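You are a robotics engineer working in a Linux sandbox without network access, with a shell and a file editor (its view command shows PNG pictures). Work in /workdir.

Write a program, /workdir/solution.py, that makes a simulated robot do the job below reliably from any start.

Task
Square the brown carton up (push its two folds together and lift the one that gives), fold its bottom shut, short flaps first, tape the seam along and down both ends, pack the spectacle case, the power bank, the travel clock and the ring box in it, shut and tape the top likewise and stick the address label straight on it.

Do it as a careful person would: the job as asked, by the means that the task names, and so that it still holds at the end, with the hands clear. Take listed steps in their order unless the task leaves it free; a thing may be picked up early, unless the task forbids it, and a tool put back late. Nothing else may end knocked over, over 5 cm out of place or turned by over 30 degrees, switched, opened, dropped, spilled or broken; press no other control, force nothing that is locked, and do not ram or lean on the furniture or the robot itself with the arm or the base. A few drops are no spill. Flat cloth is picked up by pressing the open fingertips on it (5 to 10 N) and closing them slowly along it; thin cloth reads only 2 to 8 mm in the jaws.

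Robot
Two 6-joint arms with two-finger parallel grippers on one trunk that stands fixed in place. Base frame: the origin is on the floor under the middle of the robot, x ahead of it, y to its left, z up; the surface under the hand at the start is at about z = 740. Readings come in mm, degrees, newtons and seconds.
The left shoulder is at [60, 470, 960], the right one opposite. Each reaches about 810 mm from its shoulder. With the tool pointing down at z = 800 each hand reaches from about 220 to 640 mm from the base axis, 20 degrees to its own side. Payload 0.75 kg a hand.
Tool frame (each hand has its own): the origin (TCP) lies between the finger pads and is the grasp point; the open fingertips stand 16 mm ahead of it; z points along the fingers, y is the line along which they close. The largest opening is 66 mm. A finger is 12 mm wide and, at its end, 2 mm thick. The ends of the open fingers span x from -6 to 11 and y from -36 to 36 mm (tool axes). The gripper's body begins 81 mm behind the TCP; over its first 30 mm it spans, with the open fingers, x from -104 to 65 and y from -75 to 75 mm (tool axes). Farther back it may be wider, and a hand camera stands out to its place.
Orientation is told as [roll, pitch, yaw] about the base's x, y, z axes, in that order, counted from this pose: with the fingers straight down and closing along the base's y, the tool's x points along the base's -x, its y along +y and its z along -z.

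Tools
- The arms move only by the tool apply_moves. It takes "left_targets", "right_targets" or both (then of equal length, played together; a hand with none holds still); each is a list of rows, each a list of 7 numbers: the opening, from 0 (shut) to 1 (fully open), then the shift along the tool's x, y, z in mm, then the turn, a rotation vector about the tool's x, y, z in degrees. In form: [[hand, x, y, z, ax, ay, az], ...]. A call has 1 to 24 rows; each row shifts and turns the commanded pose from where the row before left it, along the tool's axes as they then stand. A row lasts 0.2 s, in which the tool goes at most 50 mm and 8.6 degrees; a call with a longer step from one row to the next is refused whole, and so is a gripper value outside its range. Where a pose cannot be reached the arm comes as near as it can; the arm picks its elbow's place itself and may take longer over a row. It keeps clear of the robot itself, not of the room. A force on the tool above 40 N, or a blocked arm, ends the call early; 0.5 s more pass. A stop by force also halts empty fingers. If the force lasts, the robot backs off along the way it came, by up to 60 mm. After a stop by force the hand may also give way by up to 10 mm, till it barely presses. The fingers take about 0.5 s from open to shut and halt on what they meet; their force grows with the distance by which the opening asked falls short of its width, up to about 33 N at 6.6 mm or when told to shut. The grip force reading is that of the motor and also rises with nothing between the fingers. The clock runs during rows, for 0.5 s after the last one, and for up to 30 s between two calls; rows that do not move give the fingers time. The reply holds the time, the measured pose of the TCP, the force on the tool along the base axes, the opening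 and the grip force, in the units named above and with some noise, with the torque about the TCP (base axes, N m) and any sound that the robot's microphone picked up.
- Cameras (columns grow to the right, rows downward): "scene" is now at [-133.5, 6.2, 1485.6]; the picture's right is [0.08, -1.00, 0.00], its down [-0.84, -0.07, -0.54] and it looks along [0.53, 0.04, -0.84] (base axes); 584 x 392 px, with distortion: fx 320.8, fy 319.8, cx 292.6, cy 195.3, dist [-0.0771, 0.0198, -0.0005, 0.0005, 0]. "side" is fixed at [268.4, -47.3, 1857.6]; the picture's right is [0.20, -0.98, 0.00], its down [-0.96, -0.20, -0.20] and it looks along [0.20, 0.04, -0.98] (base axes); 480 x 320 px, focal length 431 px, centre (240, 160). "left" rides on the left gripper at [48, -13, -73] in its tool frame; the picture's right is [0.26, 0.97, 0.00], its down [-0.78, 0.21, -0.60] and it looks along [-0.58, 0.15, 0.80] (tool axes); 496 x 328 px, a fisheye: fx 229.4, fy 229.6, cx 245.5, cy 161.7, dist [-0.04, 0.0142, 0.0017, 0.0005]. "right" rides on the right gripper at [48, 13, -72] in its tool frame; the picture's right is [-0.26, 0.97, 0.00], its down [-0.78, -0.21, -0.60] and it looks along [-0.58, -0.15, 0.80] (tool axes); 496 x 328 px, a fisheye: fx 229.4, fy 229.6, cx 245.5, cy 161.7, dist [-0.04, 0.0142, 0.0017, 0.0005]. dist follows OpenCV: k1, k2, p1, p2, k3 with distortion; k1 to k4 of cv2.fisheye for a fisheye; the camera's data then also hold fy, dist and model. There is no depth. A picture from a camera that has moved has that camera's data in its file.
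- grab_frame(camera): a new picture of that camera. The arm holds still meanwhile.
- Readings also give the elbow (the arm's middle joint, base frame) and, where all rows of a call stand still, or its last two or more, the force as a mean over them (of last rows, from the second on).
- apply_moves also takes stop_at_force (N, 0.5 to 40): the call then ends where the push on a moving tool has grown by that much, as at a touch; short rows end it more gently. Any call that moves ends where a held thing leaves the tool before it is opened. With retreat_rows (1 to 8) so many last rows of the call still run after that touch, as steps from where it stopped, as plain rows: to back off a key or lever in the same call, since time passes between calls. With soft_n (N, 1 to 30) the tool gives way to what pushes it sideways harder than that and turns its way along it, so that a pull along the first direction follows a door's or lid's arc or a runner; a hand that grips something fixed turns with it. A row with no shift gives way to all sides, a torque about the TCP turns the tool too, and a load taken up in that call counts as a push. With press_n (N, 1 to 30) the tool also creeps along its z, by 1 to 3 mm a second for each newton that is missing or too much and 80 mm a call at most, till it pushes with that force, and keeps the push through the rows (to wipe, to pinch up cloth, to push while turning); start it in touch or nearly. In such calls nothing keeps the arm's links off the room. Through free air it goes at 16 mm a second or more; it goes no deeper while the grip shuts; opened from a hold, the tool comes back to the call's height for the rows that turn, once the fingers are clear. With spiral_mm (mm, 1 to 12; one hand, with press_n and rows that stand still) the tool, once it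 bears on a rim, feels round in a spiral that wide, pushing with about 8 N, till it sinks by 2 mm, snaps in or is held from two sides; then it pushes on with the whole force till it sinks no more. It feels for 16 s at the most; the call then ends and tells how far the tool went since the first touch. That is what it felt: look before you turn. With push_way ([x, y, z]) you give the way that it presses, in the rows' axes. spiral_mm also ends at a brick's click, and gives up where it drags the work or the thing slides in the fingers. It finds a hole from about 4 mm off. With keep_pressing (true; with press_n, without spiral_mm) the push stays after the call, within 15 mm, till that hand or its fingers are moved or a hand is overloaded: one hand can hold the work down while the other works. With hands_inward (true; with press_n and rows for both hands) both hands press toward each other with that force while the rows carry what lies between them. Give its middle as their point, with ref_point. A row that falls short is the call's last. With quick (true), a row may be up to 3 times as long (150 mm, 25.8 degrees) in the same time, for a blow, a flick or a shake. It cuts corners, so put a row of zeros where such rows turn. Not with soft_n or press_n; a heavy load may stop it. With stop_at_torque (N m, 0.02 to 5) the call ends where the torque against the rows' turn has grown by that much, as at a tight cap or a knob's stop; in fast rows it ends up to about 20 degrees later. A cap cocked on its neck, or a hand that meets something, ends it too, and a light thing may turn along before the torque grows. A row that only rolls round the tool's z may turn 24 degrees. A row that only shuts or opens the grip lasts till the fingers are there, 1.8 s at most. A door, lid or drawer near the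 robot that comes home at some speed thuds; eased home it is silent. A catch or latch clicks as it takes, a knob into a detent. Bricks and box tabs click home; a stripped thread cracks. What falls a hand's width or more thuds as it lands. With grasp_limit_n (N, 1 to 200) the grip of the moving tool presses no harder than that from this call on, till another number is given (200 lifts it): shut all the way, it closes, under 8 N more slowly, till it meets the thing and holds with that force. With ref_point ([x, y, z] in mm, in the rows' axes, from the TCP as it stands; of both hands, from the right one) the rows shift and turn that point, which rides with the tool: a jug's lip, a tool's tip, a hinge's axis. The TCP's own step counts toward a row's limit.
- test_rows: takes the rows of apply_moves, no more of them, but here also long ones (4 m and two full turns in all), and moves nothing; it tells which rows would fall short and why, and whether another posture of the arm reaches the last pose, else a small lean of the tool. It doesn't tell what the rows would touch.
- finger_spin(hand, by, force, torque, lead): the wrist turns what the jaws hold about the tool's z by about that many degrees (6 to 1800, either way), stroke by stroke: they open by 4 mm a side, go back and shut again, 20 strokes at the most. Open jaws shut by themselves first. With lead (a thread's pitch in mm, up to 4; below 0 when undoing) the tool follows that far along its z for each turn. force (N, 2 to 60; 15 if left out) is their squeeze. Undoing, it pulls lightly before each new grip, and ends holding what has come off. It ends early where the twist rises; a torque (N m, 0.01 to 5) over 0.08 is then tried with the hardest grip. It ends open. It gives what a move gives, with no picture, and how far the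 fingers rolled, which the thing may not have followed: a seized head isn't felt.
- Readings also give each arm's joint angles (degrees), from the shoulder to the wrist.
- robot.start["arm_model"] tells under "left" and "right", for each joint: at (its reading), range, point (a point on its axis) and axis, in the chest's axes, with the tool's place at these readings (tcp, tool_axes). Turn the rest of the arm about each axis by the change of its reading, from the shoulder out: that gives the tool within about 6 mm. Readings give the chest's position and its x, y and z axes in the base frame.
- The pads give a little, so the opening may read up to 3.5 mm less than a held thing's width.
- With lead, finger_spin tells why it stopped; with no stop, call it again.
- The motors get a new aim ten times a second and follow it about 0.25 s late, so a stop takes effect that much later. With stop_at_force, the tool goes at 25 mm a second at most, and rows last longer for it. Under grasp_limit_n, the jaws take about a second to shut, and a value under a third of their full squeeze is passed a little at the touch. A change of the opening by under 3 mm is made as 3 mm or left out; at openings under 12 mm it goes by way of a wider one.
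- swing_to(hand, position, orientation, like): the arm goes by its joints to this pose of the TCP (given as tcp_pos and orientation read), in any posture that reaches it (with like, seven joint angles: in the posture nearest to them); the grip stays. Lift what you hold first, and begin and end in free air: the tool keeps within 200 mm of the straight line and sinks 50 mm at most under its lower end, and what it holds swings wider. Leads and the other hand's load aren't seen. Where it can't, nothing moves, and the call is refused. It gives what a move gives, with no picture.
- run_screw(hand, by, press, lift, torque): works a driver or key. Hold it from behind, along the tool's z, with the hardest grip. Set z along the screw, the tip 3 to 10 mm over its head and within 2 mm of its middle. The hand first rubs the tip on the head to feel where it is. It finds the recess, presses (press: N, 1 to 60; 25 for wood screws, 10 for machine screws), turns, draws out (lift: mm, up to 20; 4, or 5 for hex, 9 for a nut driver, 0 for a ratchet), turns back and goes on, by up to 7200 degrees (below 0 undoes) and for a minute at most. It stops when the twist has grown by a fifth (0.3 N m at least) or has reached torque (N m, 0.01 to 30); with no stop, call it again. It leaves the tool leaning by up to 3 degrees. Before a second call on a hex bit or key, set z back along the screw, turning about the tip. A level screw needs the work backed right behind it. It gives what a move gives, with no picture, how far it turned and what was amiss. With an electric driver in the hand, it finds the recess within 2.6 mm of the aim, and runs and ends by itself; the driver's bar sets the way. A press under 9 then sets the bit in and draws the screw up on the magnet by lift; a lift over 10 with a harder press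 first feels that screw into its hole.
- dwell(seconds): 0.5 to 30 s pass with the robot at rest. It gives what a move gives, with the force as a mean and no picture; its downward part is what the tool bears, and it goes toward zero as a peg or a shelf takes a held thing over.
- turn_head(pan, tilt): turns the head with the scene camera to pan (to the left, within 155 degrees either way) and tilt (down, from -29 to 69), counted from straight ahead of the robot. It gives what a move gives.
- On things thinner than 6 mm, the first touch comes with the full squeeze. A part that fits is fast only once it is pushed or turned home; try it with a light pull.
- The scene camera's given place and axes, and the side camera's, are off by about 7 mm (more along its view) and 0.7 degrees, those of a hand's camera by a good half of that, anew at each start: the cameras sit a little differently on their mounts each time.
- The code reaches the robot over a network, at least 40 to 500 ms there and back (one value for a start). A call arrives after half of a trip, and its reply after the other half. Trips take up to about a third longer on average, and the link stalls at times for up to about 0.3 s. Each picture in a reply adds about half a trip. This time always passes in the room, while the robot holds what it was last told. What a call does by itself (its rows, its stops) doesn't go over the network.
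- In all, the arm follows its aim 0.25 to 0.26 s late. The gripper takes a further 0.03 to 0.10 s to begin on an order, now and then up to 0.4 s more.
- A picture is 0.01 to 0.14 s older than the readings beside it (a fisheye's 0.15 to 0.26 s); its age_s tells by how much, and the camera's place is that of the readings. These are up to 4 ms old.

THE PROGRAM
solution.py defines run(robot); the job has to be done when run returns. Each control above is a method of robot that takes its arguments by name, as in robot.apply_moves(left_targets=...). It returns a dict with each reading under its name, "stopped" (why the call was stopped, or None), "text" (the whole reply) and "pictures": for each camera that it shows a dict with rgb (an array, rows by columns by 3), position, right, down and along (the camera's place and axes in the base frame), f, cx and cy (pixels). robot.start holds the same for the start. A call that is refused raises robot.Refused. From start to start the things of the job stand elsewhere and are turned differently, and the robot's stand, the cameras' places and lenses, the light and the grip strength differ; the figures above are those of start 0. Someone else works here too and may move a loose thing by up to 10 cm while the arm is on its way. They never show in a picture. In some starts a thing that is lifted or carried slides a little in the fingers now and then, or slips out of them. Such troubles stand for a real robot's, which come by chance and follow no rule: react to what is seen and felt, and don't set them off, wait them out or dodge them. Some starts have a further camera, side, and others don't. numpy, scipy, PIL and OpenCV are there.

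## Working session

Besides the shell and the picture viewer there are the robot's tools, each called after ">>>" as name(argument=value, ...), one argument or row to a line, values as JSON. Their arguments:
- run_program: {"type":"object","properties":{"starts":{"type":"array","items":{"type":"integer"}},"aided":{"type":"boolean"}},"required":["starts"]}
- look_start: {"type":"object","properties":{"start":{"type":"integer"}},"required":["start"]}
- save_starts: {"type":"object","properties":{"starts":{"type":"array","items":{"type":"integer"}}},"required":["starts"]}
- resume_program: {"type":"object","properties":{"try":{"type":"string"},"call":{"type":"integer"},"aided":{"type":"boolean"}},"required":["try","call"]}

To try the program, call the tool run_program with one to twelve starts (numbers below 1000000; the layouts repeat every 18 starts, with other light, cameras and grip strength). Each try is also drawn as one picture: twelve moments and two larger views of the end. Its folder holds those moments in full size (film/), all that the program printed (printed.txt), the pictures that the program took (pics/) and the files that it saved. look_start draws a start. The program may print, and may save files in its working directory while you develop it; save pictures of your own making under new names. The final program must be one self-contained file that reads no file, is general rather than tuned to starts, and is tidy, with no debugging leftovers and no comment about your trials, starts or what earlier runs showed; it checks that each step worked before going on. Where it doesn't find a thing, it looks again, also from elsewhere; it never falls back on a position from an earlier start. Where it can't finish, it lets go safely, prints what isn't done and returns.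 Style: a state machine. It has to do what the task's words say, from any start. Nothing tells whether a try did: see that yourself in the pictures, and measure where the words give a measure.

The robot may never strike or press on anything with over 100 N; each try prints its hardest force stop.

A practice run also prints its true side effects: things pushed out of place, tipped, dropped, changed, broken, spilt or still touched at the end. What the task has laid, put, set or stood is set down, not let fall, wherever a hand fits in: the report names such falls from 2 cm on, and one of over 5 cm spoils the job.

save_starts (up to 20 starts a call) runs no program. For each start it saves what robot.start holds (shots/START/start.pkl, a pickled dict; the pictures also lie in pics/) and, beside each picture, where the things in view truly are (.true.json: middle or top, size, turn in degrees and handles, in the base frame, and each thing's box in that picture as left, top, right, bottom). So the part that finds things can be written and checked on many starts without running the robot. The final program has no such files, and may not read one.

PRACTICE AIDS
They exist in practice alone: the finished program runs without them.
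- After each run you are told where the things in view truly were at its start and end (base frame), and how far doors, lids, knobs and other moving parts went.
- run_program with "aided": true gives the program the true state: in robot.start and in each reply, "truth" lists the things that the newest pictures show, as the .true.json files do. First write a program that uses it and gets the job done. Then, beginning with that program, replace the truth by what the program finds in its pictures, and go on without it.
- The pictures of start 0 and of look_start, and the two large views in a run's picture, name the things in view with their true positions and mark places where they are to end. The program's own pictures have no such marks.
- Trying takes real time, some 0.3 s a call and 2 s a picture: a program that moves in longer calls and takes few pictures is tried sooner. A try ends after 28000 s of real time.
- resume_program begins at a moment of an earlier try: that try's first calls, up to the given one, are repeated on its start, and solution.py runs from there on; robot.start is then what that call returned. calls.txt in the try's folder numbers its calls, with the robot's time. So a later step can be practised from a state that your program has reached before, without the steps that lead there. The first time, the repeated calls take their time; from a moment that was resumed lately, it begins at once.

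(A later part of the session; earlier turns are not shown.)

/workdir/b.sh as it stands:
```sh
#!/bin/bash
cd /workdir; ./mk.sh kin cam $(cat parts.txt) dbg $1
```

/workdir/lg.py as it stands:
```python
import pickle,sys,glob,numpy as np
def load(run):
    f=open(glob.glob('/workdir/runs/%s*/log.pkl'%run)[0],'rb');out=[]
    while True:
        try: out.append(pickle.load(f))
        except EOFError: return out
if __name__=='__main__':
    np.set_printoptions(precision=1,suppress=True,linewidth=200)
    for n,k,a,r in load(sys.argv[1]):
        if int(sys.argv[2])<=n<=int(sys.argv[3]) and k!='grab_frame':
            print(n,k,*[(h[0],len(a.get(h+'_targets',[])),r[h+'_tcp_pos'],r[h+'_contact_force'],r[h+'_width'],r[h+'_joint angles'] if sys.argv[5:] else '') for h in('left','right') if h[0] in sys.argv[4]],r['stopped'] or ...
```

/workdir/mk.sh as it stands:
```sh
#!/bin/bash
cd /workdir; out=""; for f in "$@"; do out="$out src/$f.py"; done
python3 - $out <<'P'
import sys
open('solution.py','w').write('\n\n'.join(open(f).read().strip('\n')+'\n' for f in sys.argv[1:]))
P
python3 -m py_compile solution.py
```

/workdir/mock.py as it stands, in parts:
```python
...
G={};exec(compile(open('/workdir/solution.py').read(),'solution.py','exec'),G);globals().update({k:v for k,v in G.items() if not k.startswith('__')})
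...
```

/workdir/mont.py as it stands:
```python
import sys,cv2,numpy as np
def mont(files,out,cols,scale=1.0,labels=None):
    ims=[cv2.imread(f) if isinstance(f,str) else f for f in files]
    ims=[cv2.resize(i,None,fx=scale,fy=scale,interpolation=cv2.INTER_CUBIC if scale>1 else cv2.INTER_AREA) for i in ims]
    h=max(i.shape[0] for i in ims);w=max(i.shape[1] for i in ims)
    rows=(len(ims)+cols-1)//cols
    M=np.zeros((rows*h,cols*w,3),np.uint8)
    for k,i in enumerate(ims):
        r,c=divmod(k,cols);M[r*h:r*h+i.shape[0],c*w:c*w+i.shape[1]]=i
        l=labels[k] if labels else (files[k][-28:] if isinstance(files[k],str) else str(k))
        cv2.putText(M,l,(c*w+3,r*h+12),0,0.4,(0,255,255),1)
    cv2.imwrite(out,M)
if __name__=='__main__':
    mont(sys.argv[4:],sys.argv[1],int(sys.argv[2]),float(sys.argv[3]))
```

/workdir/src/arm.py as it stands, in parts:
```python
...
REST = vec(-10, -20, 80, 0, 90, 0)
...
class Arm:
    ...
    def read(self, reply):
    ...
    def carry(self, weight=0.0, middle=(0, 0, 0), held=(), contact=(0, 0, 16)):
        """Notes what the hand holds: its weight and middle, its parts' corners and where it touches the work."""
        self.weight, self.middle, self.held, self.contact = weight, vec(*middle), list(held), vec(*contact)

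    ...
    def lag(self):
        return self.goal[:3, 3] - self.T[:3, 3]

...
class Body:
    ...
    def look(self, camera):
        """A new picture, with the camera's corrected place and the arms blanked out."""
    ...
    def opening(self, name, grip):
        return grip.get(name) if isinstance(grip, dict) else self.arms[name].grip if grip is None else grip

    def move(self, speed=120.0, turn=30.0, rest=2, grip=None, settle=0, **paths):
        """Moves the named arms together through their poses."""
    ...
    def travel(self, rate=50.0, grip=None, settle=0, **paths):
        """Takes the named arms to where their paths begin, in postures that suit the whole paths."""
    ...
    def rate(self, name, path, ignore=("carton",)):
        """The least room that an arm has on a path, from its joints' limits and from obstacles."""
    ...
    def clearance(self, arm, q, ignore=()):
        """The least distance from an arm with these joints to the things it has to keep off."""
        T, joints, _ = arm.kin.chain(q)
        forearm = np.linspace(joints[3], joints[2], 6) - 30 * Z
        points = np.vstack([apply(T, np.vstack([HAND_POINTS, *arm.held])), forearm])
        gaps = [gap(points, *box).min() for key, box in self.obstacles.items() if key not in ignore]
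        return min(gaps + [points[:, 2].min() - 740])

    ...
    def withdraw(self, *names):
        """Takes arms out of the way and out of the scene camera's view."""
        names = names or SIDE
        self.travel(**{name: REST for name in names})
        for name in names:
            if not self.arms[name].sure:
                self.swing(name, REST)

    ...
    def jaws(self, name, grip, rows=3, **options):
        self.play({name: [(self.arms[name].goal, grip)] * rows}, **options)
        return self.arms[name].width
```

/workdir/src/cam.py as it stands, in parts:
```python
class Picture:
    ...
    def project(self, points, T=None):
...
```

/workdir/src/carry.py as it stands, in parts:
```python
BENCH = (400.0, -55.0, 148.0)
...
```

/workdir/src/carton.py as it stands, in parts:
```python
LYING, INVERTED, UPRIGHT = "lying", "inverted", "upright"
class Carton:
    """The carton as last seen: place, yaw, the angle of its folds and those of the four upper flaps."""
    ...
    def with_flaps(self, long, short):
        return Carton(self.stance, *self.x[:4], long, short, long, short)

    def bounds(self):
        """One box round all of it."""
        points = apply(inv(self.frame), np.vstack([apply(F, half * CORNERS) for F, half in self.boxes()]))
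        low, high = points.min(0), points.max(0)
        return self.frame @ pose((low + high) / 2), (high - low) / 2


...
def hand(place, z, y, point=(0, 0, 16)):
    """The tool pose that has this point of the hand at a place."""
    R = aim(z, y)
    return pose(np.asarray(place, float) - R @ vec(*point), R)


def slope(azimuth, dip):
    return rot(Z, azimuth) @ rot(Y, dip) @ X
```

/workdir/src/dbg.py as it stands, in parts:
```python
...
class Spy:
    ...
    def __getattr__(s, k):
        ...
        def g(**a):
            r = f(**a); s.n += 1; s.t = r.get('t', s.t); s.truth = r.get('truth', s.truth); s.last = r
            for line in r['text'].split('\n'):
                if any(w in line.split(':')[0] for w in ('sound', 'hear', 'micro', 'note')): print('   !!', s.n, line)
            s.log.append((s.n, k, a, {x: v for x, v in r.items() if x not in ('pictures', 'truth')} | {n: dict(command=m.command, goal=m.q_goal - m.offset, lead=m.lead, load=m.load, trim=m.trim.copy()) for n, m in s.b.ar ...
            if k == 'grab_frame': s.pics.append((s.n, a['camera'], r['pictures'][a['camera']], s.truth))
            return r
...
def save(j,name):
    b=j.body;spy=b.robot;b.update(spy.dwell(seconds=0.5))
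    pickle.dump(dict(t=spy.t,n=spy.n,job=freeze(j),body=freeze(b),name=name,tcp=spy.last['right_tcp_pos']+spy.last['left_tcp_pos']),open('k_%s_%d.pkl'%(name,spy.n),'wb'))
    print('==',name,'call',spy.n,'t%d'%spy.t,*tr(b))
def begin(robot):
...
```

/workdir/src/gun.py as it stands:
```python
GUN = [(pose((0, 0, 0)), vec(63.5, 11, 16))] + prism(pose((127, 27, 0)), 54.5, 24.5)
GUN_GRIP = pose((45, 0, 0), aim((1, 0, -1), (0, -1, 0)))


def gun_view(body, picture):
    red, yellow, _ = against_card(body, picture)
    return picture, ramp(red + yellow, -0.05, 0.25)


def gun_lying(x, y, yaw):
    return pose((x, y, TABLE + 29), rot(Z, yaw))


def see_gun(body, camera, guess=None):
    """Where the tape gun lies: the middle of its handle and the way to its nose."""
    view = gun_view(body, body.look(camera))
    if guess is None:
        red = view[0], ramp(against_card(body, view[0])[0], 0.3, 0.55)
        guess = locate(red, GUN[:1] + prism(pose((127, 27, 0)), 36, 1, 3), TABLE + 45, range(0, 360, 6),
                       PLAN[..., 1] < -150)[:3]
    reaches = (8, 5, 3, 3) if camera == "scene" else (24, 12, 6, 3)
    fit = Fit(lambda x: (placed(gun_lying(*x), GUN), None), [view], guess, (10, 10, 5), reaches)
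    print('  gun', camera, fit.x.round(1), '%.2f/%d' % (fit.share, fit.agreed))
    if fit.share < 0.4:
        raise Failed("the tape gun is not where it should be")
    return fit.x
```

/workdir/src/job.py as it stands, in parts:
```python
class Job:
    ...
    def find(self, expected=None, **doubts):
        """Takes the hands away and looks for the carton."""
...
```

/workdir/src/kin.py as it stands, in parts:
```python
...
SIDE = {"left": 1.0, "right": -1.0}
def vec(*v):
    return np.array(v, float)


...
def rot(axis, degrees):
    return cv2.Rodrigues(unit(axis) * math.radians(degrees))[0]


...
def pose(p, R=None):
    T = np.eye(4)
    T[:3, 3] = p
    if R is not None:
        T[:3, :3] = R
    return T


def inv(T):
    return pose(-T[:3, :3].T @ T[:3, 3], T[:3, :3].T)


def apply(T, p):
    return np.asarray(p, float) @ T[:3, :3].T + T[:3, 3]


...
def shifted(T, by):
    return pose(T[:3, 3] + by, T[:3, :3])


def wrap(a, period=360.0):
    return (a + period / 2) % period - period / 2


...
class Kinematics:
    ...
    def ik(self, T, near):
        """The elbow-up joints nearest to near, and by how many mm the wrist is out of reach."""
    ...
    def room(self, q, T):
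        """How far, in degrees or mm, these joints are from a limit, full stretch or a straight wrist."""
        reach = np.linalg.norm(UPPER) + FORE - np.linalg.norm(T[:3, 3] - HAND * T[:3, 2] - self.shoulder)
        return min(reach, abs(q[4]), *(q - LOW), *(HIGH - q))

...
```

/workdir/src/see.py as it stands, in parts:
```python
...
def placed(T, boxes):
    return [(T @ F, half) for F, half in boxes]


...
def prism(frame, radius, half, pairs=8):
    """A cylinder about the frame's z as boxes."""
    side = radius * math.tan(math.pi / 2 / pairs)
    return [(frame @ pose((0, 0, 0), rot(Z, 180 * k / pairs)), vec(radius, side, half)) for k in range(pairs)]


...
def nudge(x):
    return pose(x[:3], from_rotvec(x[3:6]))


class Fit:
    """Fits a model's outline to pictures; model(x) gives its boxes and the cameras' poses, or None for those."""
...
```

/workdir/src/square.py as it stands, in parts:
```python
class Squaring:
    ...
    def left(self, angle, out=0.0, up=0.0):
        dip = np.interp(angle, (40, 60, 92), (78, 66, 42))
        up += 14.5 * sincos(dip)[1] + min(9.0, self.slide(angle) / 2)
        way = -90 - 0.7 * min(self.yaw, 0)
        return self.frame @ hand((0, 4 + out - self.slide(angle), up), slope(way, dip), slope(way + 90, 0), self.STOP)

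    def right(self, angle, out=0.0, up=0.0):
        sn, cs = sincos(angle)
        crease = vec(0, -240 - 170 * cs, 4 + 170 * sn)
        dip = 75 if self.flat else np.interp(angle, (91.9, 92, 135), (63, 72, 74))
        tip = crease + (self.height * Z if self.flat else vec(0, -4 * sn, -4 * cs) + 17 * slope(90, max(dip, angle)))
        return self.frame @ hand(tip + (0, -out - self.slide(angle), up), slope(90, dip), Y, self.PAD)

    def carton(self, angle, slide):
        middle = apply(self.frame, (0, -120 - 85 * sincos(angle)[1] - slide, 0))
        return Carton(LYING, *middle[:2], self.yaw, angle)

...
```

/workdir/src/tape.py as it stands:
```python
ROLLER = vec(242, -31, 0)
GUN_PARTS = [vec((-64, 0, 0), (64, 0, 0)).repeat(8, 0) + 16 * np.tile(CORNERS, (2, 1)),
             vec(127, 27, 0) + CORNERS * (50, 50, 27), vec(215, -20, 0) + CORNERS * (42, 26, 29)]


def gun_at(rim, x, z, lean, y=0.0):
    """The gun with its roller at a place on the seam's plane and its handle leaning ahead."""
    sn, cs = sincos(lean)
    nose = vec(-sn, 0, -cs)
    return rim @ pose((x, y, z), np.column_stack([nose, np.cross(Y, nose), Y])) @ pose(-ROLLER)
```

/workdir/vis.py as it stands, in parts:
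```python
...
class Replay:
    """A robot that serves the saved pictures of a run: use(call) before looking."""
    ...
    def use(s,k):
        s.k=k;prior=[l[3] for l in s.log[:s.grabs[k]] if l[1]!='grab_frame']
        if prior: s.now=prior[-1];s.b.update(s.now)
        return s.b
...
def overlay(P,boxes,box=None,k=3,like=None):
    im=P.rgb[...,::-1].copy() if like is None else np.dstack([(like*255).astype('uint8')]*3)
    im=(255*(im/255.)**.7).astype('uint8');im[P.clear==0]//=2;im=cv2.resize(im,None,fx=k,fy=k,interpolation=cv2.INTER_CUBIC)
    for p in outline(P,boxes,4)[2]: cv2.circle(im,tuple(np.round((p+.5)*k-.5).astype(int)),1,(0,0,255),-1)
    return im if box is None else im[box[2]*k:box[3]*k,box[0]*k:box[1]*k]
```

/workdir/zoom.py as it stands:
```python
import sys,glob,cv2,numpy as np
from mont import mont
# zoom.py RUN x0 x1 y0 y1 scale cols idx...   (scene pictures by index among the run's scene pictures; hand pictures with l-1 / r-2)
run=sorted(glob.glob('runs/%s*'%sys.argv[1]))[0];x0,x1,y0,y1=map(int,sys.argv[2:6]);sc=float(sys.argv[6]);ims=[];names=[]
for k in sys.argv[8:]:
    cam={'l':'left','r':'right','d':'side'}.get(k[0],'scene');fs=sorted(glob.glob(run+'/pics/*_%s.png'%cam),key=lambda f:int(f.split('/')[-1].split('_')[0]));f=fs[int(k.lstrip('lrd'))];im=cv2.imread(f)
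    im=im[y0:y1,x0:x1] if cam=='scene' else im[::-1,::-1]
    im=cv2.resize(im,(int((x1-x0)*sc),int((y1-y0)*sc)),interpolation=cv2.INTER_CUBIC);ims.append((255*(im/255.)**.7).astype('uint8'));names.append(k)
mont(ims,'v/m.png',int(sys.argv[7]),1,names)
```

View /workdir/v/m.png

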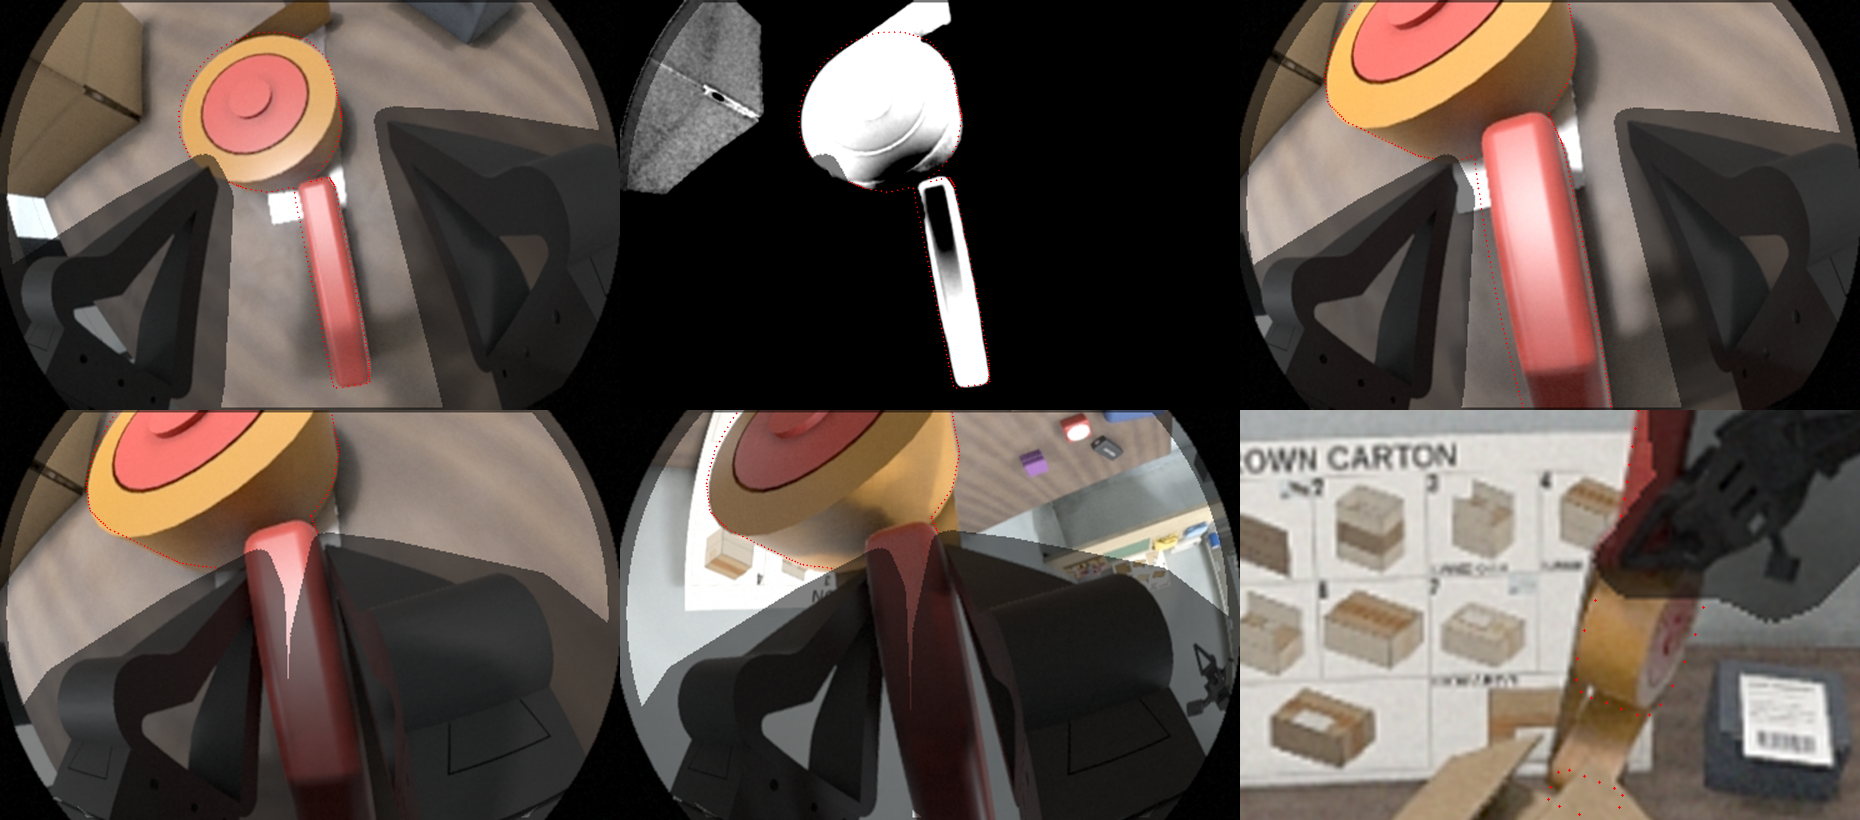

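```bash
cd /workdir && cat >> src/tape.py <<'P'


class Taping:
    """The left hand keeps the flaps and the carton down while the right one rolls the gun along the seam."""

    def __init__(self, body, carton):
        self.body, self.rim, self.off = body, carton.rim, 0.0

    def gun(self, x, z, lean):
        return gun_at(self.rim, x, z, lean, self.off) @ inv(self.body.grasp)

    def astride(self, up):
        return self.rim @ hand((78, 0, 4.5 + up), slope(180, 70), -Y)

    def beside(self, up):
        return self.rim @ hand((15, -68 - 0.5 * up, 4.5 + up), slope(90, 69), X)

    def along(self, x, z):
        return self.rim[:3, :3] @ vec(x, 0, z)

    def roll(self, *places, push, speed=30, rest=1):
        self.body.right.push = self.along(*push)
        self.body.move(right=[self.gun(*place) for place in places], speed=speed, turn=18, rest=rest)
        R=self.body.right;G=inv(self.rim)@R.T@self.body.grasp
        print('#%d'%self.body.robot.n,places[-1],push,'at',apply(G,ROLLER).round(),'lean %.0f'%math.degrees(math.atan2(-G[0,0],-G[2,0])),'w',R.width,'L',(self.rim[:3,:3].T@self.body.left.lag()).round())

    def hold(self):
        body = self.body
        body.left.carry()
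        body.travel(grip={"left": 1}, left=[self.astride(75), self.astride(0)])
        body.move(left=self.astride(50), speed=60, settle=2)
        for up, force in ((30, 3), (12, 7), (0, 11), (0, 16)):
            body.left.push = -force * Z
            body.move(left=self.astride(up), speed=25, rest=1)

    def step_aside(self):
        body = self.body
        body.left.push = np.zeros(3)
        body.move(left=[self.astride(0), self.astride(25), shifted(self.astride(40), 20 * self.rim[:3, 0] - 90 * self.rim[:3, 1]),
                        self.beside(45), self.beside(8)], speed=70, turn=40)
        body.move(left=self.beside(0), speed=10, rest=0)
        body.left.push = -15 * Z
        body.move(left=self.beside(0), rest=4)
P
python3 - <<'P'
s=open('/workdir/src/arm.py').read()
s=s.replace("return grip.get(name) if isinstance(grip, dict) else self.arms[name].grip if grip is None else grip","grip = grip.get(name) if isinstance(grip, dict) else grip\n        return self.arms[name].grip if grip is None else grip")
open('/workdir/src/arm.py','w').write(s)
s=open('/workdir/src/dbg.py').read()
s=s.replace("print('   !!', s.n, line)","print('   !!', line[:70])")
open('/workdir/src/dbg.py','w').write(s)
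P
cat > src/e32.py <<'P'
def inhand(b):
    R=b.right;view=gun_view(b,b.look('right'));N=lambda x:pose((45,0,0))@nudge(x)@pose((-45,0,0))
    f=Fit(lambda x:(placed(R.T@inv(GUN_GRIP)@N(x),GUN),None),[view],np.zeros(6),(3,1,2,1,4,4),(16,8,4,3));print('inhand',f.x,'%.2f/%d'%(f.share,f.agreed),apply(N(f.x),ROLLER)-ROLLER)
def lateral(b,w):
    held,b.right.held=b.right.held,[];view=gun_view(b,b.look('scene'));b.right.held=held
    f=Fit(lambda x:(placed(shifted(b.right.T@b.grasp,w.rim[:3,:3]@x),GUN),None),[view],np.zeros(3),(3,10,3),(6,4,3));print('lateral',f.x,'%.2f/%d'%(f.share,f.agreed));return f.x[1]
def run(robot):
    j,s=begin(robot);b=j.body;L,R=b.left,b.right;c=j.carton;w=Taping(b,c);R.held=[]
    inhand(b);w.off=-lateral(b,w);w.hold();print(L.lag(),L.force)
    for n in SIDE: print(n,b.rate(n,[w.astride(0),w.astride(40),w.beside(45),w.beside(0)] if n=='left' else [w.gun(*p) for p in((-137,-60,0),(-130,15,0),(120,15,10),(120,15,65),(137,-60,65),(137,-60,15))]))
    w.roll((-150,-60,0),push=(0,0),rest=2);save(j,'wall')
    w.roll((-136.5,-60,0),push=(0,0),speed=15)
    L.push=L.push+w.along(-3,0)
    w.roll((-136.5,-60,0),push=(5,0),rest=4)
    w.roll((-136.5,-30,0),push=(5,2))
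    w.roll((-136.5,-2,0),push=(5,2))
    w.roll((-132,10,3),push=(5,-3),speed=15)
    w.roll((-121,14.5,6),push=(3,-8),speed=15)
    w.roll((-70,14.5,8),push=(2,-10))
    w.roll((-20,14.5,8),push=(2,-10));lateral(b,w);inhand(b)
    w.step_aside();print(L.lag(),L.force);b.look('left');save(j,'aside')
P
./b.sh e32; python3 mock.py 073_start12 219
```

```text
resumed 073_start12/k_gun_219.pkl 0.7
inhand [-0.1  0.3 -0.1  0.1  0.1 -0.3] 1.00/74 [-0.2 -0.7 -0.3]
lateral [-0.1 -0.1  0.1] 0.96/26
[ 0.1 -0.3  0.5] [0. 0. 0.]
left 5.76678195205875
right 26.446747739437114
#229 (-150, -60, 0) (0, 0) at [-150.    0.  -59.] lean 0 w 2.5 L [-0.  0.  1.]
== wall call 230 t572 2 ([353, 62, 742], -79, 0)
#231 (-136.5, -60, 0) (0, 0) at [-136.    0.  -59.] lean 0 w 2.5 L [-0.  0.  1.]
#232 (-136.5, -60, 0) (5, 0) at [-136.    0.  -59.] lean 0 w 2.5 L [-0.  0.  1.]
#233 (-136.5, -30, 0) (5, 2) at [-137.    1.  -30.] lean 0 w 2.5 L [-0.  0.  1.]
#234 (-136.5, -2, 0) (5, 2) at [-137.    0.   -2.] lean 0 w 2.5 L [-0.  0.  1.]
#235 (-132, 10, 3) (5, -3) at [-132.    0.   10.] lean 3 w 2.5 L [-0.  0.  1.]
#236 (-121, 14.5, 6) (3, -8) at [-121.   -0.   15.] lean 6 w 2.5 L [-0.  0.  1.]
#237 (-70, 14.5, 8) (2, -10) at [-70.   0.  15.] lean 8 w 2.5 L [-0.  0.  1.]
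#238 (-20, 14.5, 8) (2, -10) at [-20.   0.  15.] lean 8 w 2.5 L [-0.  0.  1.]
lateral [ 0.6  0.  -0.5] 1.00/20
inhand [-0.8  0.6  0.2 -0.   0.1 -0.2] 1.00/79 [-0.9 -0.1 -0.2]
[ 0.2 -0.1  0.2] [0. 0. 0.]
== aside call 248 t599 2 ([353, 62, 742], -79, 0)
mock done t=600 calls=31
```

```bash
cd /workdir && cat > t1.py <<'P'
from vis import *
r=Replay('073');b=r.b
for st in(INVERTED,UPRIGHT):
  c=Carton(st,*BENCH);w=Taping(b,c)
  for f in(1,-1):
    for T in(w.astride(0),w.astride(40),w.beside(45),w.beside(0)):
        T=T@pose((0,0,0),rot(Z,90-90*f));q=wrap(b.left.kin.ik(T,REST)[0]);print(f,q.round(),round(b.left.kin.room(q,T)),end='; ')
    print()
  for p in((-137,-60,0),(-130,15,0),(120,15,10),(120,15,65),(137,-60,65),(137,-60,15)):
    T=w.gun(*p);q=wrap(b.right.kin.ik(T,b.right.q)[0]);print(p,q.round(),round(b.right.kin.room(q,T)),round(b.clearance(b.right,q,('carton',))))
P
python3 t1.py
```

```text
1 [ 65.  29.  72. -12.  62.  37.] 41; 1 [ 65.  28.  66. -12.  69.  35.] 42; 1 [ 42.  50.  26.  21.  99. 104.] 5; 1 [ 44.  49.  37.  20.  89. 103.] 16; 
-1 [  65.   29.   72.  -12.   62. -143.] 32; -1 [  65.   28.   66.  -12.   69. -145.] 30; -1 [ 42.  50.  26.  21.  99. -76.] 5; -1 [ 44.  49.  37.  20.  89. -77.] 16; 
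(-137, -60, 0) [ 27.  20.  74.  28.  50. -42.] 50 93
(-130, 15, 0) [ 28.  20.  59.  23.  63. -34.] 50 99
(120, 15, 10) [ 70.   8.  76. -19.  54.  13.] 54 130
(120, 15, 65) [ 99.  37.  64. -74.  81.  26.] 33 132
(137, -60, 65) [101.  44.  66. -75.  80.  36.] 26 58
(137, -60, 15) [ 76.  11.  88. -34.  45.  28.] 45 81
1 [ 65.  34.  80. -14.  50.  40.] 36; 1 [ 65.  31.  77. -13.  55.  39.] 39; 1 [42. 47. 47. 21. 82. 98.] 23; 1 [44. 50. 50. 21. 76. 98.] 20; 
-1 [  65.   34.   80.  -14.   50. -140.] 35; -1 [  65.   31.   77.  -13.   55. -141.] 34; -1 [ 42.  47.  47.  21.  82. -82.] 23; -1 [ 44.  50.  50.  21.  76. -82.] 20; 
(-137, -60, 0) [ 27.  23.  85.  36.  37. -54.] 37 28
(-130, 15, 0) [ 28.  19.  76.  29.  48. -43.] 48 99
(120, 15, 10) [ 70.   9.  91. -25.  39.  21.] 39 93
(120, 15, 65) [ 99.  42.  71. -76.  78.  38.] 28 60
(137, -60, 65) [101.  51.  68. -77.  77.  45.] 19 10
(137, -60, 15) [ 76.  15.  98. -46.  34.  43.] 34 25
```

```bash
cd /workdir && sed -i 's/hand((15, -68 - 0.5 \* up/hand((45, -68 - 0.3 * up/; s/self.beside(45), self.beside(8)/self.beside(35), self.beside(8)/' src/tape.py && sed -i '/for n in SIDE: print/d' src/e32.py && ./b.sh e32; python3 mock.py 073_start12 219 | tail -2
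```

```text
== aside call 248 t599 2 ([353, 62, 742], -79, 0)
mock done t=600 calls=31
```

>>> resume_program(
  try="073_start12",
  call=219,
)

```text
start 12: the program ran to its end; ended at 621 s after 33 calls; force stops 0; side effects: parcel back bottom is still touched; parcel gun is still touched; picture: runs/074_start12/film.png
truly, at the start (base frame, mm): brown carton middle [353.0, 62.0, 742.0], turned -79.0 degrees; spectacle case middle [350.0, 266.0, 757.0], turned -17.0 degrees; brown carton inside top [309.0, 54.0, 828.0], turned -79.0 degrees; power bank middle [438.0, 388.0, 751.0], turned -66.0 degrees; travel clock middle [487.0, 261.0, 753.0], turned 83.0 degrees; ring box middle [609.0, 309.0, 757.0], turned 79.0 degrees; address label middle [725.0, -362.0, 815.0], turned -100.0 degrees; brown carton back bottom flap middle [293.0, -122.0, 752.0], turned to 0.0 degrees (shut 90.0, open 0.0); brown carton front bottom flap middle [261.0, 45.0, 742.0], turned to 0.0 degrees (shut 90.0, open 0.0); brown carton back wall middle [385.0, -105.0, 752.0], turned to 178.0 degrees (shut 90.0, open 0.0); brown carton left bottom flap middle [258.0, 80.0, 749.0], turned to 0.0 degrees (shut 90.0, open 0.0); brown carton left wall middle [347.0, 97.0, 749.0], turned to 2.0 degrees (shut 90.0, open 0.0); brown carton back top flap middle [477.0, -87.0, 752.0], turned to 0.0 degrees (shut 90.0, open 0.0); brown carton front top flap middle [445.0, 80.0, 742.0], turned to 0.0 degrees (shut 90.0, open 0.0); brown carton left top flap middle [435.0, 113.0, 749.0], turned to 0.0 degrees (shut 90.0, open 0.0); red tape gun middle [503.0, -365.0, 769.0], turned 50.0 degrees
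truly, at the end (base frame, mm): brown carton middle [346.0, -128.0, 876.0], turned -32.0 degrees; spectacle case middle [350.0, 266.0, 757.0], turned -17.0 degrees; brown carton inside top [392.0, -55.0, 921.0], turned -32.0 degrees; power bank middle [438.0, 388.0, 751.0], turned -66.0 degrees; travel clock middle [487.0, 261.0, 753.0], turned 83.0 degrees; ring box middle [609.0, 309.0, 757.0], turned 79.0 degrees; address label middle [725.0, -362.0, 815.0], turned -100.0 degrees; brown carton back bottom flap middle [416.0, -18.0, 927.0], turned to 90.2 degrees (shut 90.0, open 0.0); red tape gun middle [426.0, -76.0, 1087.0], turned -38.0 degrees; brown carton back wall middle [439.0, 19.0, 876.0], turned to 90.2 degrees (shut 90.0, open 0.0); brown carton left bottom flap middle [326.0, -13.0, 923.0], turned to 90.0 degrees (shut 90.0, open 0.0); brown carton front bottom flap middle [369.0, -92.0, 927.0], turned to 90.1 degrees (shut 90.0, open 0.0); brown carton left wall middle [290.0, 10.0, 876.0], turned to 89.8 degrees (shut 90.0, open 0.0); brown carton right bottom flap middle [459.0, -97.0, 923.0], turned to 90.0 degrees (shut 90.0, open 0.0); brown carton left top flap middle [290.0, 10.0, 787.0], turned to 0.0 degrees (shut 90.0, open 0.0); brown carton right wall middle [496.0, -120.0, 876.0], turned to 89.8 degrees (shut 90.0, open 0.0)
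truly, parts that move: brown carton back bottom flap turns from 90 (shut) to 0 (open) degrees: 0 at the start, 0 to 90.3 on the way, 90.2 at the end; brown carton front bottom flap turns from 90 (shut) to 0 (open) degrees: 0 at the start, 0 to 90.1 on the way, 90.1 at the end; brown carton back wall turns from 90 (shut) to 0 (open) degrees: 178 at the start, 90.1 to 178 on the way, 90.2 at the end; brown carton left bottom flap turns from 90 (shut) to 0 (open) degrees: 0 at the start, 0 to 90 on the way, 90 at the end; brown carton left wall turns from 90 (shut) to 0 (open) degrees: 2 at the start, 2 to 89.9 on the way, 89.8 at the end; brown carton back top flap turns from 90 (shut) to 0 (open) degrees: 0 at the start, 0 to 2.2 on the way, 1.7 at the end; brown carton front top flap turns from 90 (shut) to 0 (open) degrees: 0 at the start, 0 to 1.8 on the way, 0.5 at the end; brown carton left top flap turns from 90 (shut) to 0 (open) degrees: 0 at the start, 0 to 0 on the way, 0 at the end
resumed 073_start12/k_gun_219.pkl 0.5
inhand [-0.1  0.2 -0.  -0.1  1.8  0.6] 0.49/31 [ 0.1  2.3 -6.3]
lateral [-0.4 -1.9  0.4] 0.41/11
[-0.7 -1.6 -2.1] [ 3.3 -6.9 15.8]
#233 (-150, -60, 0) (0, 0) at [-149.    4.  -66.] lean -0 w 21.8 L [-0.  2. -2.]
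== wall call 234 t584  None
#235 (-136.5, -60, 0) (0, 0) at [-138.    3.  -65.] lean -0 w 21.8 L [-0.  2. -2.]
#236 (-136.5, -60, 0) (5, 0) at [-133.    3.  -65.] lean -0 w 21.8 L [-0.  2. -2.]
#237 (-136.5, -30, 0) (5, 2) at [-133.    2.  -33.] lean -0 w 21.8 L [-1.  2. -2.]
#238 (-136.5, -2, 0) (5, 2) at [-120.   -2.    1.] lean -2 w 21.8 L [-0.  2. -2.]
   !! heard: rip
#239 (-132, 10, 3) (5, -3) at [-112.   -2.    2.] lean 1 w 21.8 L [-1.  3. -2.]
#240 (-121, 14.5, 6) (3, -8) at [-109.    3.    1.] lean 4 w 21.8 L [-0.  3. -2.]
   !! heard: rip
#241 (-70, 14.5, 8) (2, -10) at [-63.   5.   2.] lean 7 w 21.8 L [-1.  3. -2.]
   !! heard: rip
#242 (-20, 14.5, 8) (2, -10) at [-13.   3.   2.] lean 7 w 21.8 L [-1.  3. -2.]
lateral [-1.2 -2.   1. ] 0.56/10
inhand [ 7.5  0.3 -2.8 -0.9  1.1  4.5] 0.53/42 [ 9.3 15.7 -6.2]
   !! heard: rip
[-0.1 -1.5  0.2] [-10.1   9.1   2.7]
== aside call 252 t620  None
```

```bash
cd /workdir && cat > t1.py <<'P'
from vis import *
r=Replay('074');ims=[];print([os.path.basename(f) for f in r.files]);c=r.j.carton
for k in (1,2,3,4):
    b=r.use(k);b.right.held=[];cam=os.path.basename(r.files[k])[4:-4];P=b.look(cam);G=b.right.T@b.grasp;M=placed(G,GUN+prism(pose(ROLLER),12.5,25,3))
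    if cam=='scene': u,v=P.project(apply(G,(190,0,0)))[0].astype(int);P.clear[:]=1;ims.append(cv2.resize(overlay(P,M,(u-75,u+75,v-50,v+50),4),(620,410)))
    else: ims.append(cv2.resize(overlay(P,M,None,2),(620,410)))
cv2.imwrite('v/m.png',np.vstack([np.hstack(ims[:2]),np.hstack(ims[2:])]))
P
python3 t1.py
```

```text
['266_right.png', '267_scene.png', '289_scene.png', '291_right.png', '297_left.png']
```

View /workdir/v/m.png

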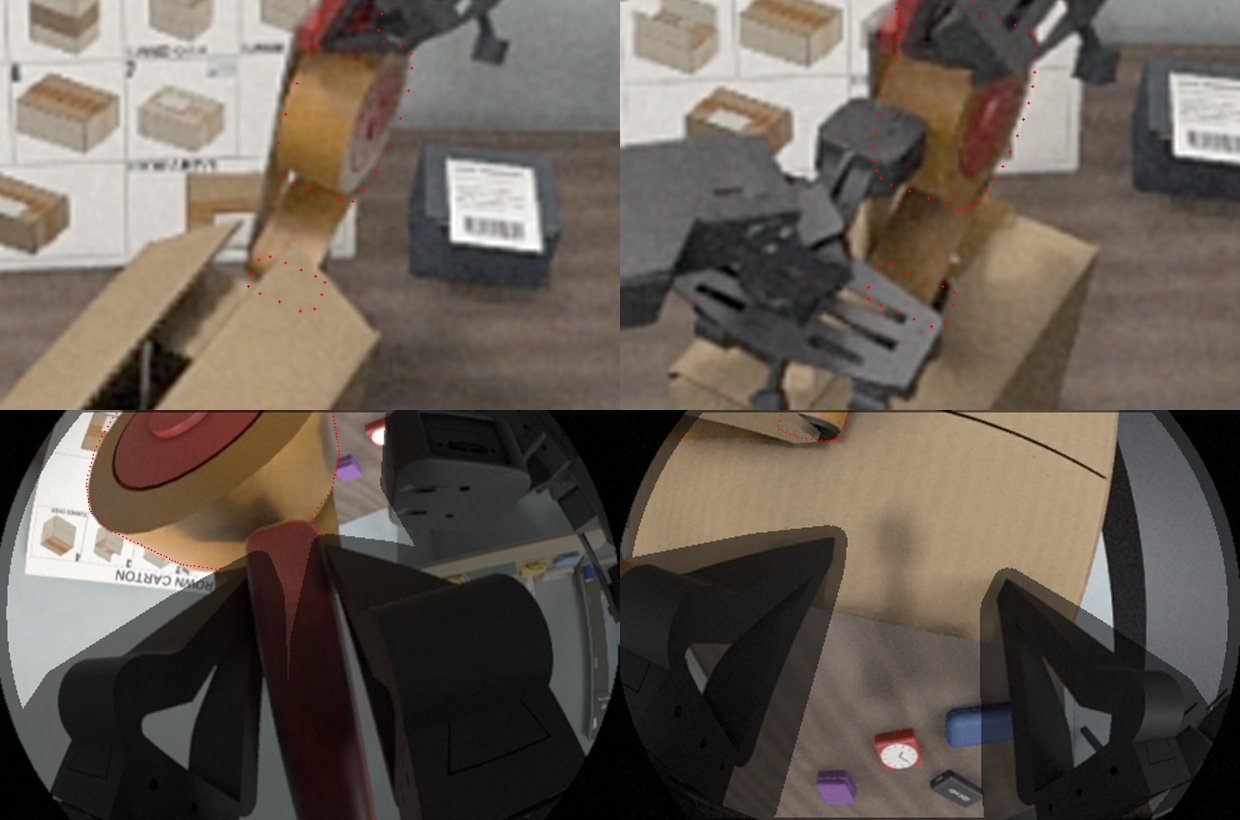

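```bash
cd /workdir; sed -i 's/ROLLER = vec(242, -31, 0)/ROLLER = vec(231, -30.5, 0)/; s/vec(215, -20, 0) + CORNERS \* (42, 26, 29)/vec(210, -20, 0) + CORNERS * (34, 24, 29)/' src/tape.py && cat >> src/gun.py <<'P'


def lay_gun(body, place):
    """Puts the gun back where it was taken."""
    down = gun_lying(*place) @ inv(body.grasp)
    body.travel(rate=35, right=[shifted(down, 110 * Z), down])
    body.move(right=shifted(down, 16 * Z), speed=50, settle=2.5)
    body.move(right=shifted(down, -1 * Z), speed=8)
    body.right.carry()
    body.jaws("right", body.right.grip, 3)
    body.jaws("right", 0.8, 4)
    body.move(right=shifted(down, 90 * Z), speed=60)
P
cat > src/e33.py <<'P'
def peek(b,n,c,side,depth=-30):
    T=c.rim@hand((side*200,0,60),vec(-side*.25,0,-1),Y*side*(-1))
    best=max((c.rim@hand((side*190,y,40),rot(Z,a)@vec(-side*.9,0,-.5),rot(Z,a)@Y*f) for a,y in((0,0),(50,side*70),(-50,-side*70)) for f in(1,-1)),key=lambda T:min(b.rate(n,[T],()),15)+T[2,0]*5)
    b.travel(grip={n:1},**{n:best});b.look(n)
def run(robot):
    j,s=begin(robot);b=j.body;L,R=b.left,b.right;c=j.carton;w=Taping(b,c);w.off=2;R.contact=apply(b.grasp,ROLLER)
    w.roll((50,14.5,8),push=(.5,-10))
    w.roll((112,14.5,12),push=(.5,-10))
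    w.roll((121,14.5,27),push=(0,-9),speed=20);save(j,'edge')
    w.roll((132,10,44),push=(-6,-7),speed=20)
    w.roll((136.5,-2,56),push=(-9,-2),speed=20)
    w.roll((136.5,-30,58),push=(-9,-1))
    w.roll((136.5,-60,58),push=(-9,-1));b.look('scene');save(j,'down')
    for l in(42,32,24,16): w.roll((136.5,-60,l),push=(-5,0))
    w.roll((136.5,-70,16),push=(-5,0));b.look('scene')
    w.roll((150,-70,16),push=(0,0))
    w.roll((175,-70,16),push=(0,0));b.look('scene')
    w.roll((190,-20,16),push=(0,0))
    w.roll((190,60,16),push=(0,0))
    L.push=np.zeros(3);b.move(left=[w.beside(0),w.beside(60)],speed=50);b.obstacles['carton']=c.with_flaps(90,90).bounds();b.withdraw('left')
    R.held=[apply(b.grasp,p) for p in GUN_PARTS];lay_gun(b,(463.8,-442.7,50.6))
    peek(b,'right',c,-1);peek(b,'left',c,1);j.find(c.with_flaps(90,90));save(j,'flip')
P
./b.sh e33; python3 mock.py 074_start12 252 | tail -8
```

```text
#267 (136.5, -70, 16) (-5, 0) at [137.   2. -70.] lean 16 w 2.5 L [-1.  2. -0.]
#269 (150, -70, 16) (0, 0) at [150.   2. -70.] lean 16 w 2.5 L [-1.  2. -0.]
#270 (175, -70, 16) (0, 0) at [175.   2. -70.] lean 16 w 2.5 L [-1.  2. -0.]
#272 (190, -20, 16) (0, 0) at [190.   2. -20.] lean 16 w 2.5 L [-1.  2. -0.]
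#273 (190, 60, 16) (0, 0) at [190.   2.  60.] lean 16 w 2.5 L [-1.  2. -0.]
  see 397 -56 148 90 1.00/110
== flip call 295 t714 2 ([353, 62, 742], -79, 0)
mock done t=714 calls=45
```

>>> resume_program(
  try="074_start12",
  call=252,
)

```text
start 12: the program ran to its end; ended at 735 s after 43 calls; force stops 0; side effects: none; picture: runs/075_start12/film.png
truly, at the start (base frame, mm): brown carton middle [353.0, 62.0, 742.0], turned -79.0 degrees; spectacle case middle [350.0, 266.0, 757.0], turned -17.0 degrees; brown carton inside top [309.0, 54.0, 828.0], turned -79.0 degrees; power bank middle [438.0, 388.0, 751.0], turned -66.0 degrees; travel clock middle [487.0, 261.0, 753.0], turned 83.0 degrees; ring box middle [609.0, 309.0, 757.0], turned 79.0 degrees; address label middle [725.0, -362.0, 815.0], turned -100.0 degrees; brown carton back bottom flap middle [293.0, -122.0, 752.0], turned to 0.0 degrees (shut 90.0, open 0.0); brown carton front bottom flap middle [261.0, 45.0, 742.0], turned to 0.0 degrees (shut 90.0, open 0.0); brown carton back wall middle [385.0, -105.0, 752.0], turned to 178.0 degrees (shut 90.0, open 0.0); brown carton left bottom flap middle [258.0, 80.0, 749.0], turned to 0.0 degrees (shut 90.0, open 0.0); brown carton left wall middle [347.0, 97.0, 749.0], turned to 2.0 degrees (shut 90.0, open 0.0); brown carton back top flap middle [477.0, -87.0, 752.0], turned to 0.0 degrees (shut 90.0, open 0.0); brown carton front top flap middle [445.0, 80.0, 742.0], turned to 0.0 degrees (shut 90.0, open 0.0); brown carton left top flap middle [435.0, 113.0, 749.0], turned to 0.0 degrees (shut 90.0, open 0.0); red tape gun middle [503.0, -365.0, 769.0], turned 50.0 degrees
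truly, at the end (base frame, mm): brown carton middle [347.0, -127.0, 876.0], turned -32.0 degrees; spectacle case middle [350.0, 266.0, 757.0], turned -17.0 degrees; brown carton inside top [393.0, -54.0, 921.0], turned -32.0 degrees; power bank middle [438.0, 388.0, 751.0], turned -66.0 degrees; travel clock middle [487.0, 261.0, 753.0], turned 83.0 degrees; ring box middle [609.0, 309.0, 757.0], turned 79.0 degrees; address label middle [725.0, -362.0, 815.0], turned -100.0 degrees
truly, parts that move: brown carton back bottom flap turns from 90 (shut) to 0 (open) degrees: 0 at the start, 0 to 90.3 on the way, 90.1 at the end; brown carton front bottom flap turns from 90 (shut) to 0 (open) degrees: 0 at the start, 0 to 90.2 on the way, 90 at the end; brown carton back wall turns from 90 (shut) to 0 (open) degrees: 178 at the start, 90.1 to 178 on the way, 90.1 at the end; brown carton left bottom flap turns from 90 (shut) to 0 (open) degrees: 0 at the start, 0 to 90 on the way, 89.8 at the end; brown carton left wall turns from 90 (shut) to 0 (open) degrees: 2 at the start, 2 to 89.9 on the way, 89.9 at the end; brown carton back top flap turns from 90 (shut) to 0 (open) degrees: 0 at the start, 0 to 2.2 on the way, 1.8 at the end; brown carton front top flap turns from 90 (shut) to 0 (open) degrees: 0 at the start, 0 to 1.5 on the way, 0.3 at the end; brown carton left top flap turns from 90 (shut) to 0 (open) degrees: 0 at the start, 0 to 0 on the way, 0 at the end
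resumed 074_start12/k_aside_252.pkl 0.5
   !! heard: rip, rip
#253 (50, 14.5, 8) (0.5, -10) at [49.  1. 14.] lean 8 w 21.8 L [-1.  1.  0.]
   !! heard: rip, rip
#254 (112, 14.5, 12) (0.5, -10) at [111.   4.  14.] lean 12 w 21.8 L [-1.  1.  0.]
#255 (121, 14.5, 27) (0, -9) at [131.   8.   1.] lean 25 w 21.8 L [-1.  1.  0.]
== edge call 256 t633  None
   !! heard: rip
#257 (132, 10, 44) (-6, -7) at [123.   8.  -0.] lean 44 w 22.3 L [-1.  1.  0.]
#258 (136.5, -2, 56) (-9, -2) at [123.   7.  -4.] lean 56 w 22.6 L [-1.  1.  0.]
#259 (136.5, -30, 58) (-9, -1) at [123.   4. -29.] lean 58 w 22.6 L [-1.  1.  0.]
#260 (136.5, -60, 58) (-9, -1) at [124.   4. -58.] lean 59 w 22.3 L [-1.  1.  0.]
== down call 262 t647  None
#263 (136.5, -60, 42) (-5, 0) at [128.   3. -61.] lean 43 w 22.6 L [-1.  1.  0.]
#264 (136.5, -60, 32) (-5, 0) at [136.  -0. -56.] lean 32 w 22.3 L [-1.  1.  0.]
#265 (136.5, -60, 24) (-5, 0) at [141.  -2. -51.] lean 24 w 22.3 L [-1.  1.  0.]
   !! heard: snap
#266 (136.5, -60, 16) (-5, 0) at [145.  -4. -45.] lean 15 w 22.6 L [-0.  1.  0.]
#267 (136.5, -70, 16) (-5, 0) at [146. -11. -46.] lean 15 w 22.6 L [-0.  2.  0.]
#269 (150, -70, 16) (0, 0) at [162.  -4. -59.] lean 15 w 22.6 L [-0.  1.  0.]
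#270 (175, -70, 16) (0, 0) at [177.   1. -71.] lean 16 w 22.3 L [-0.  1.  0.]
#272 (190, -20, 16) (0, 0) at [193.   3. -22.] lean 16 w 22.3 L [-0.  1.  0.]
#273 (190, 60, 16) (0, 0) at [192.   2.  58.] lean 16 w 22.0 L [-0.  1.  0.]
  see 398 -54 148 90 0.84/89
== flip call 295 t735  None
```

```bash
cd /workdir && python3 zoom.py 075 215 365 130 245 4 3 0 1 2 3 r-1 l-1
```

```text
(no output)
```

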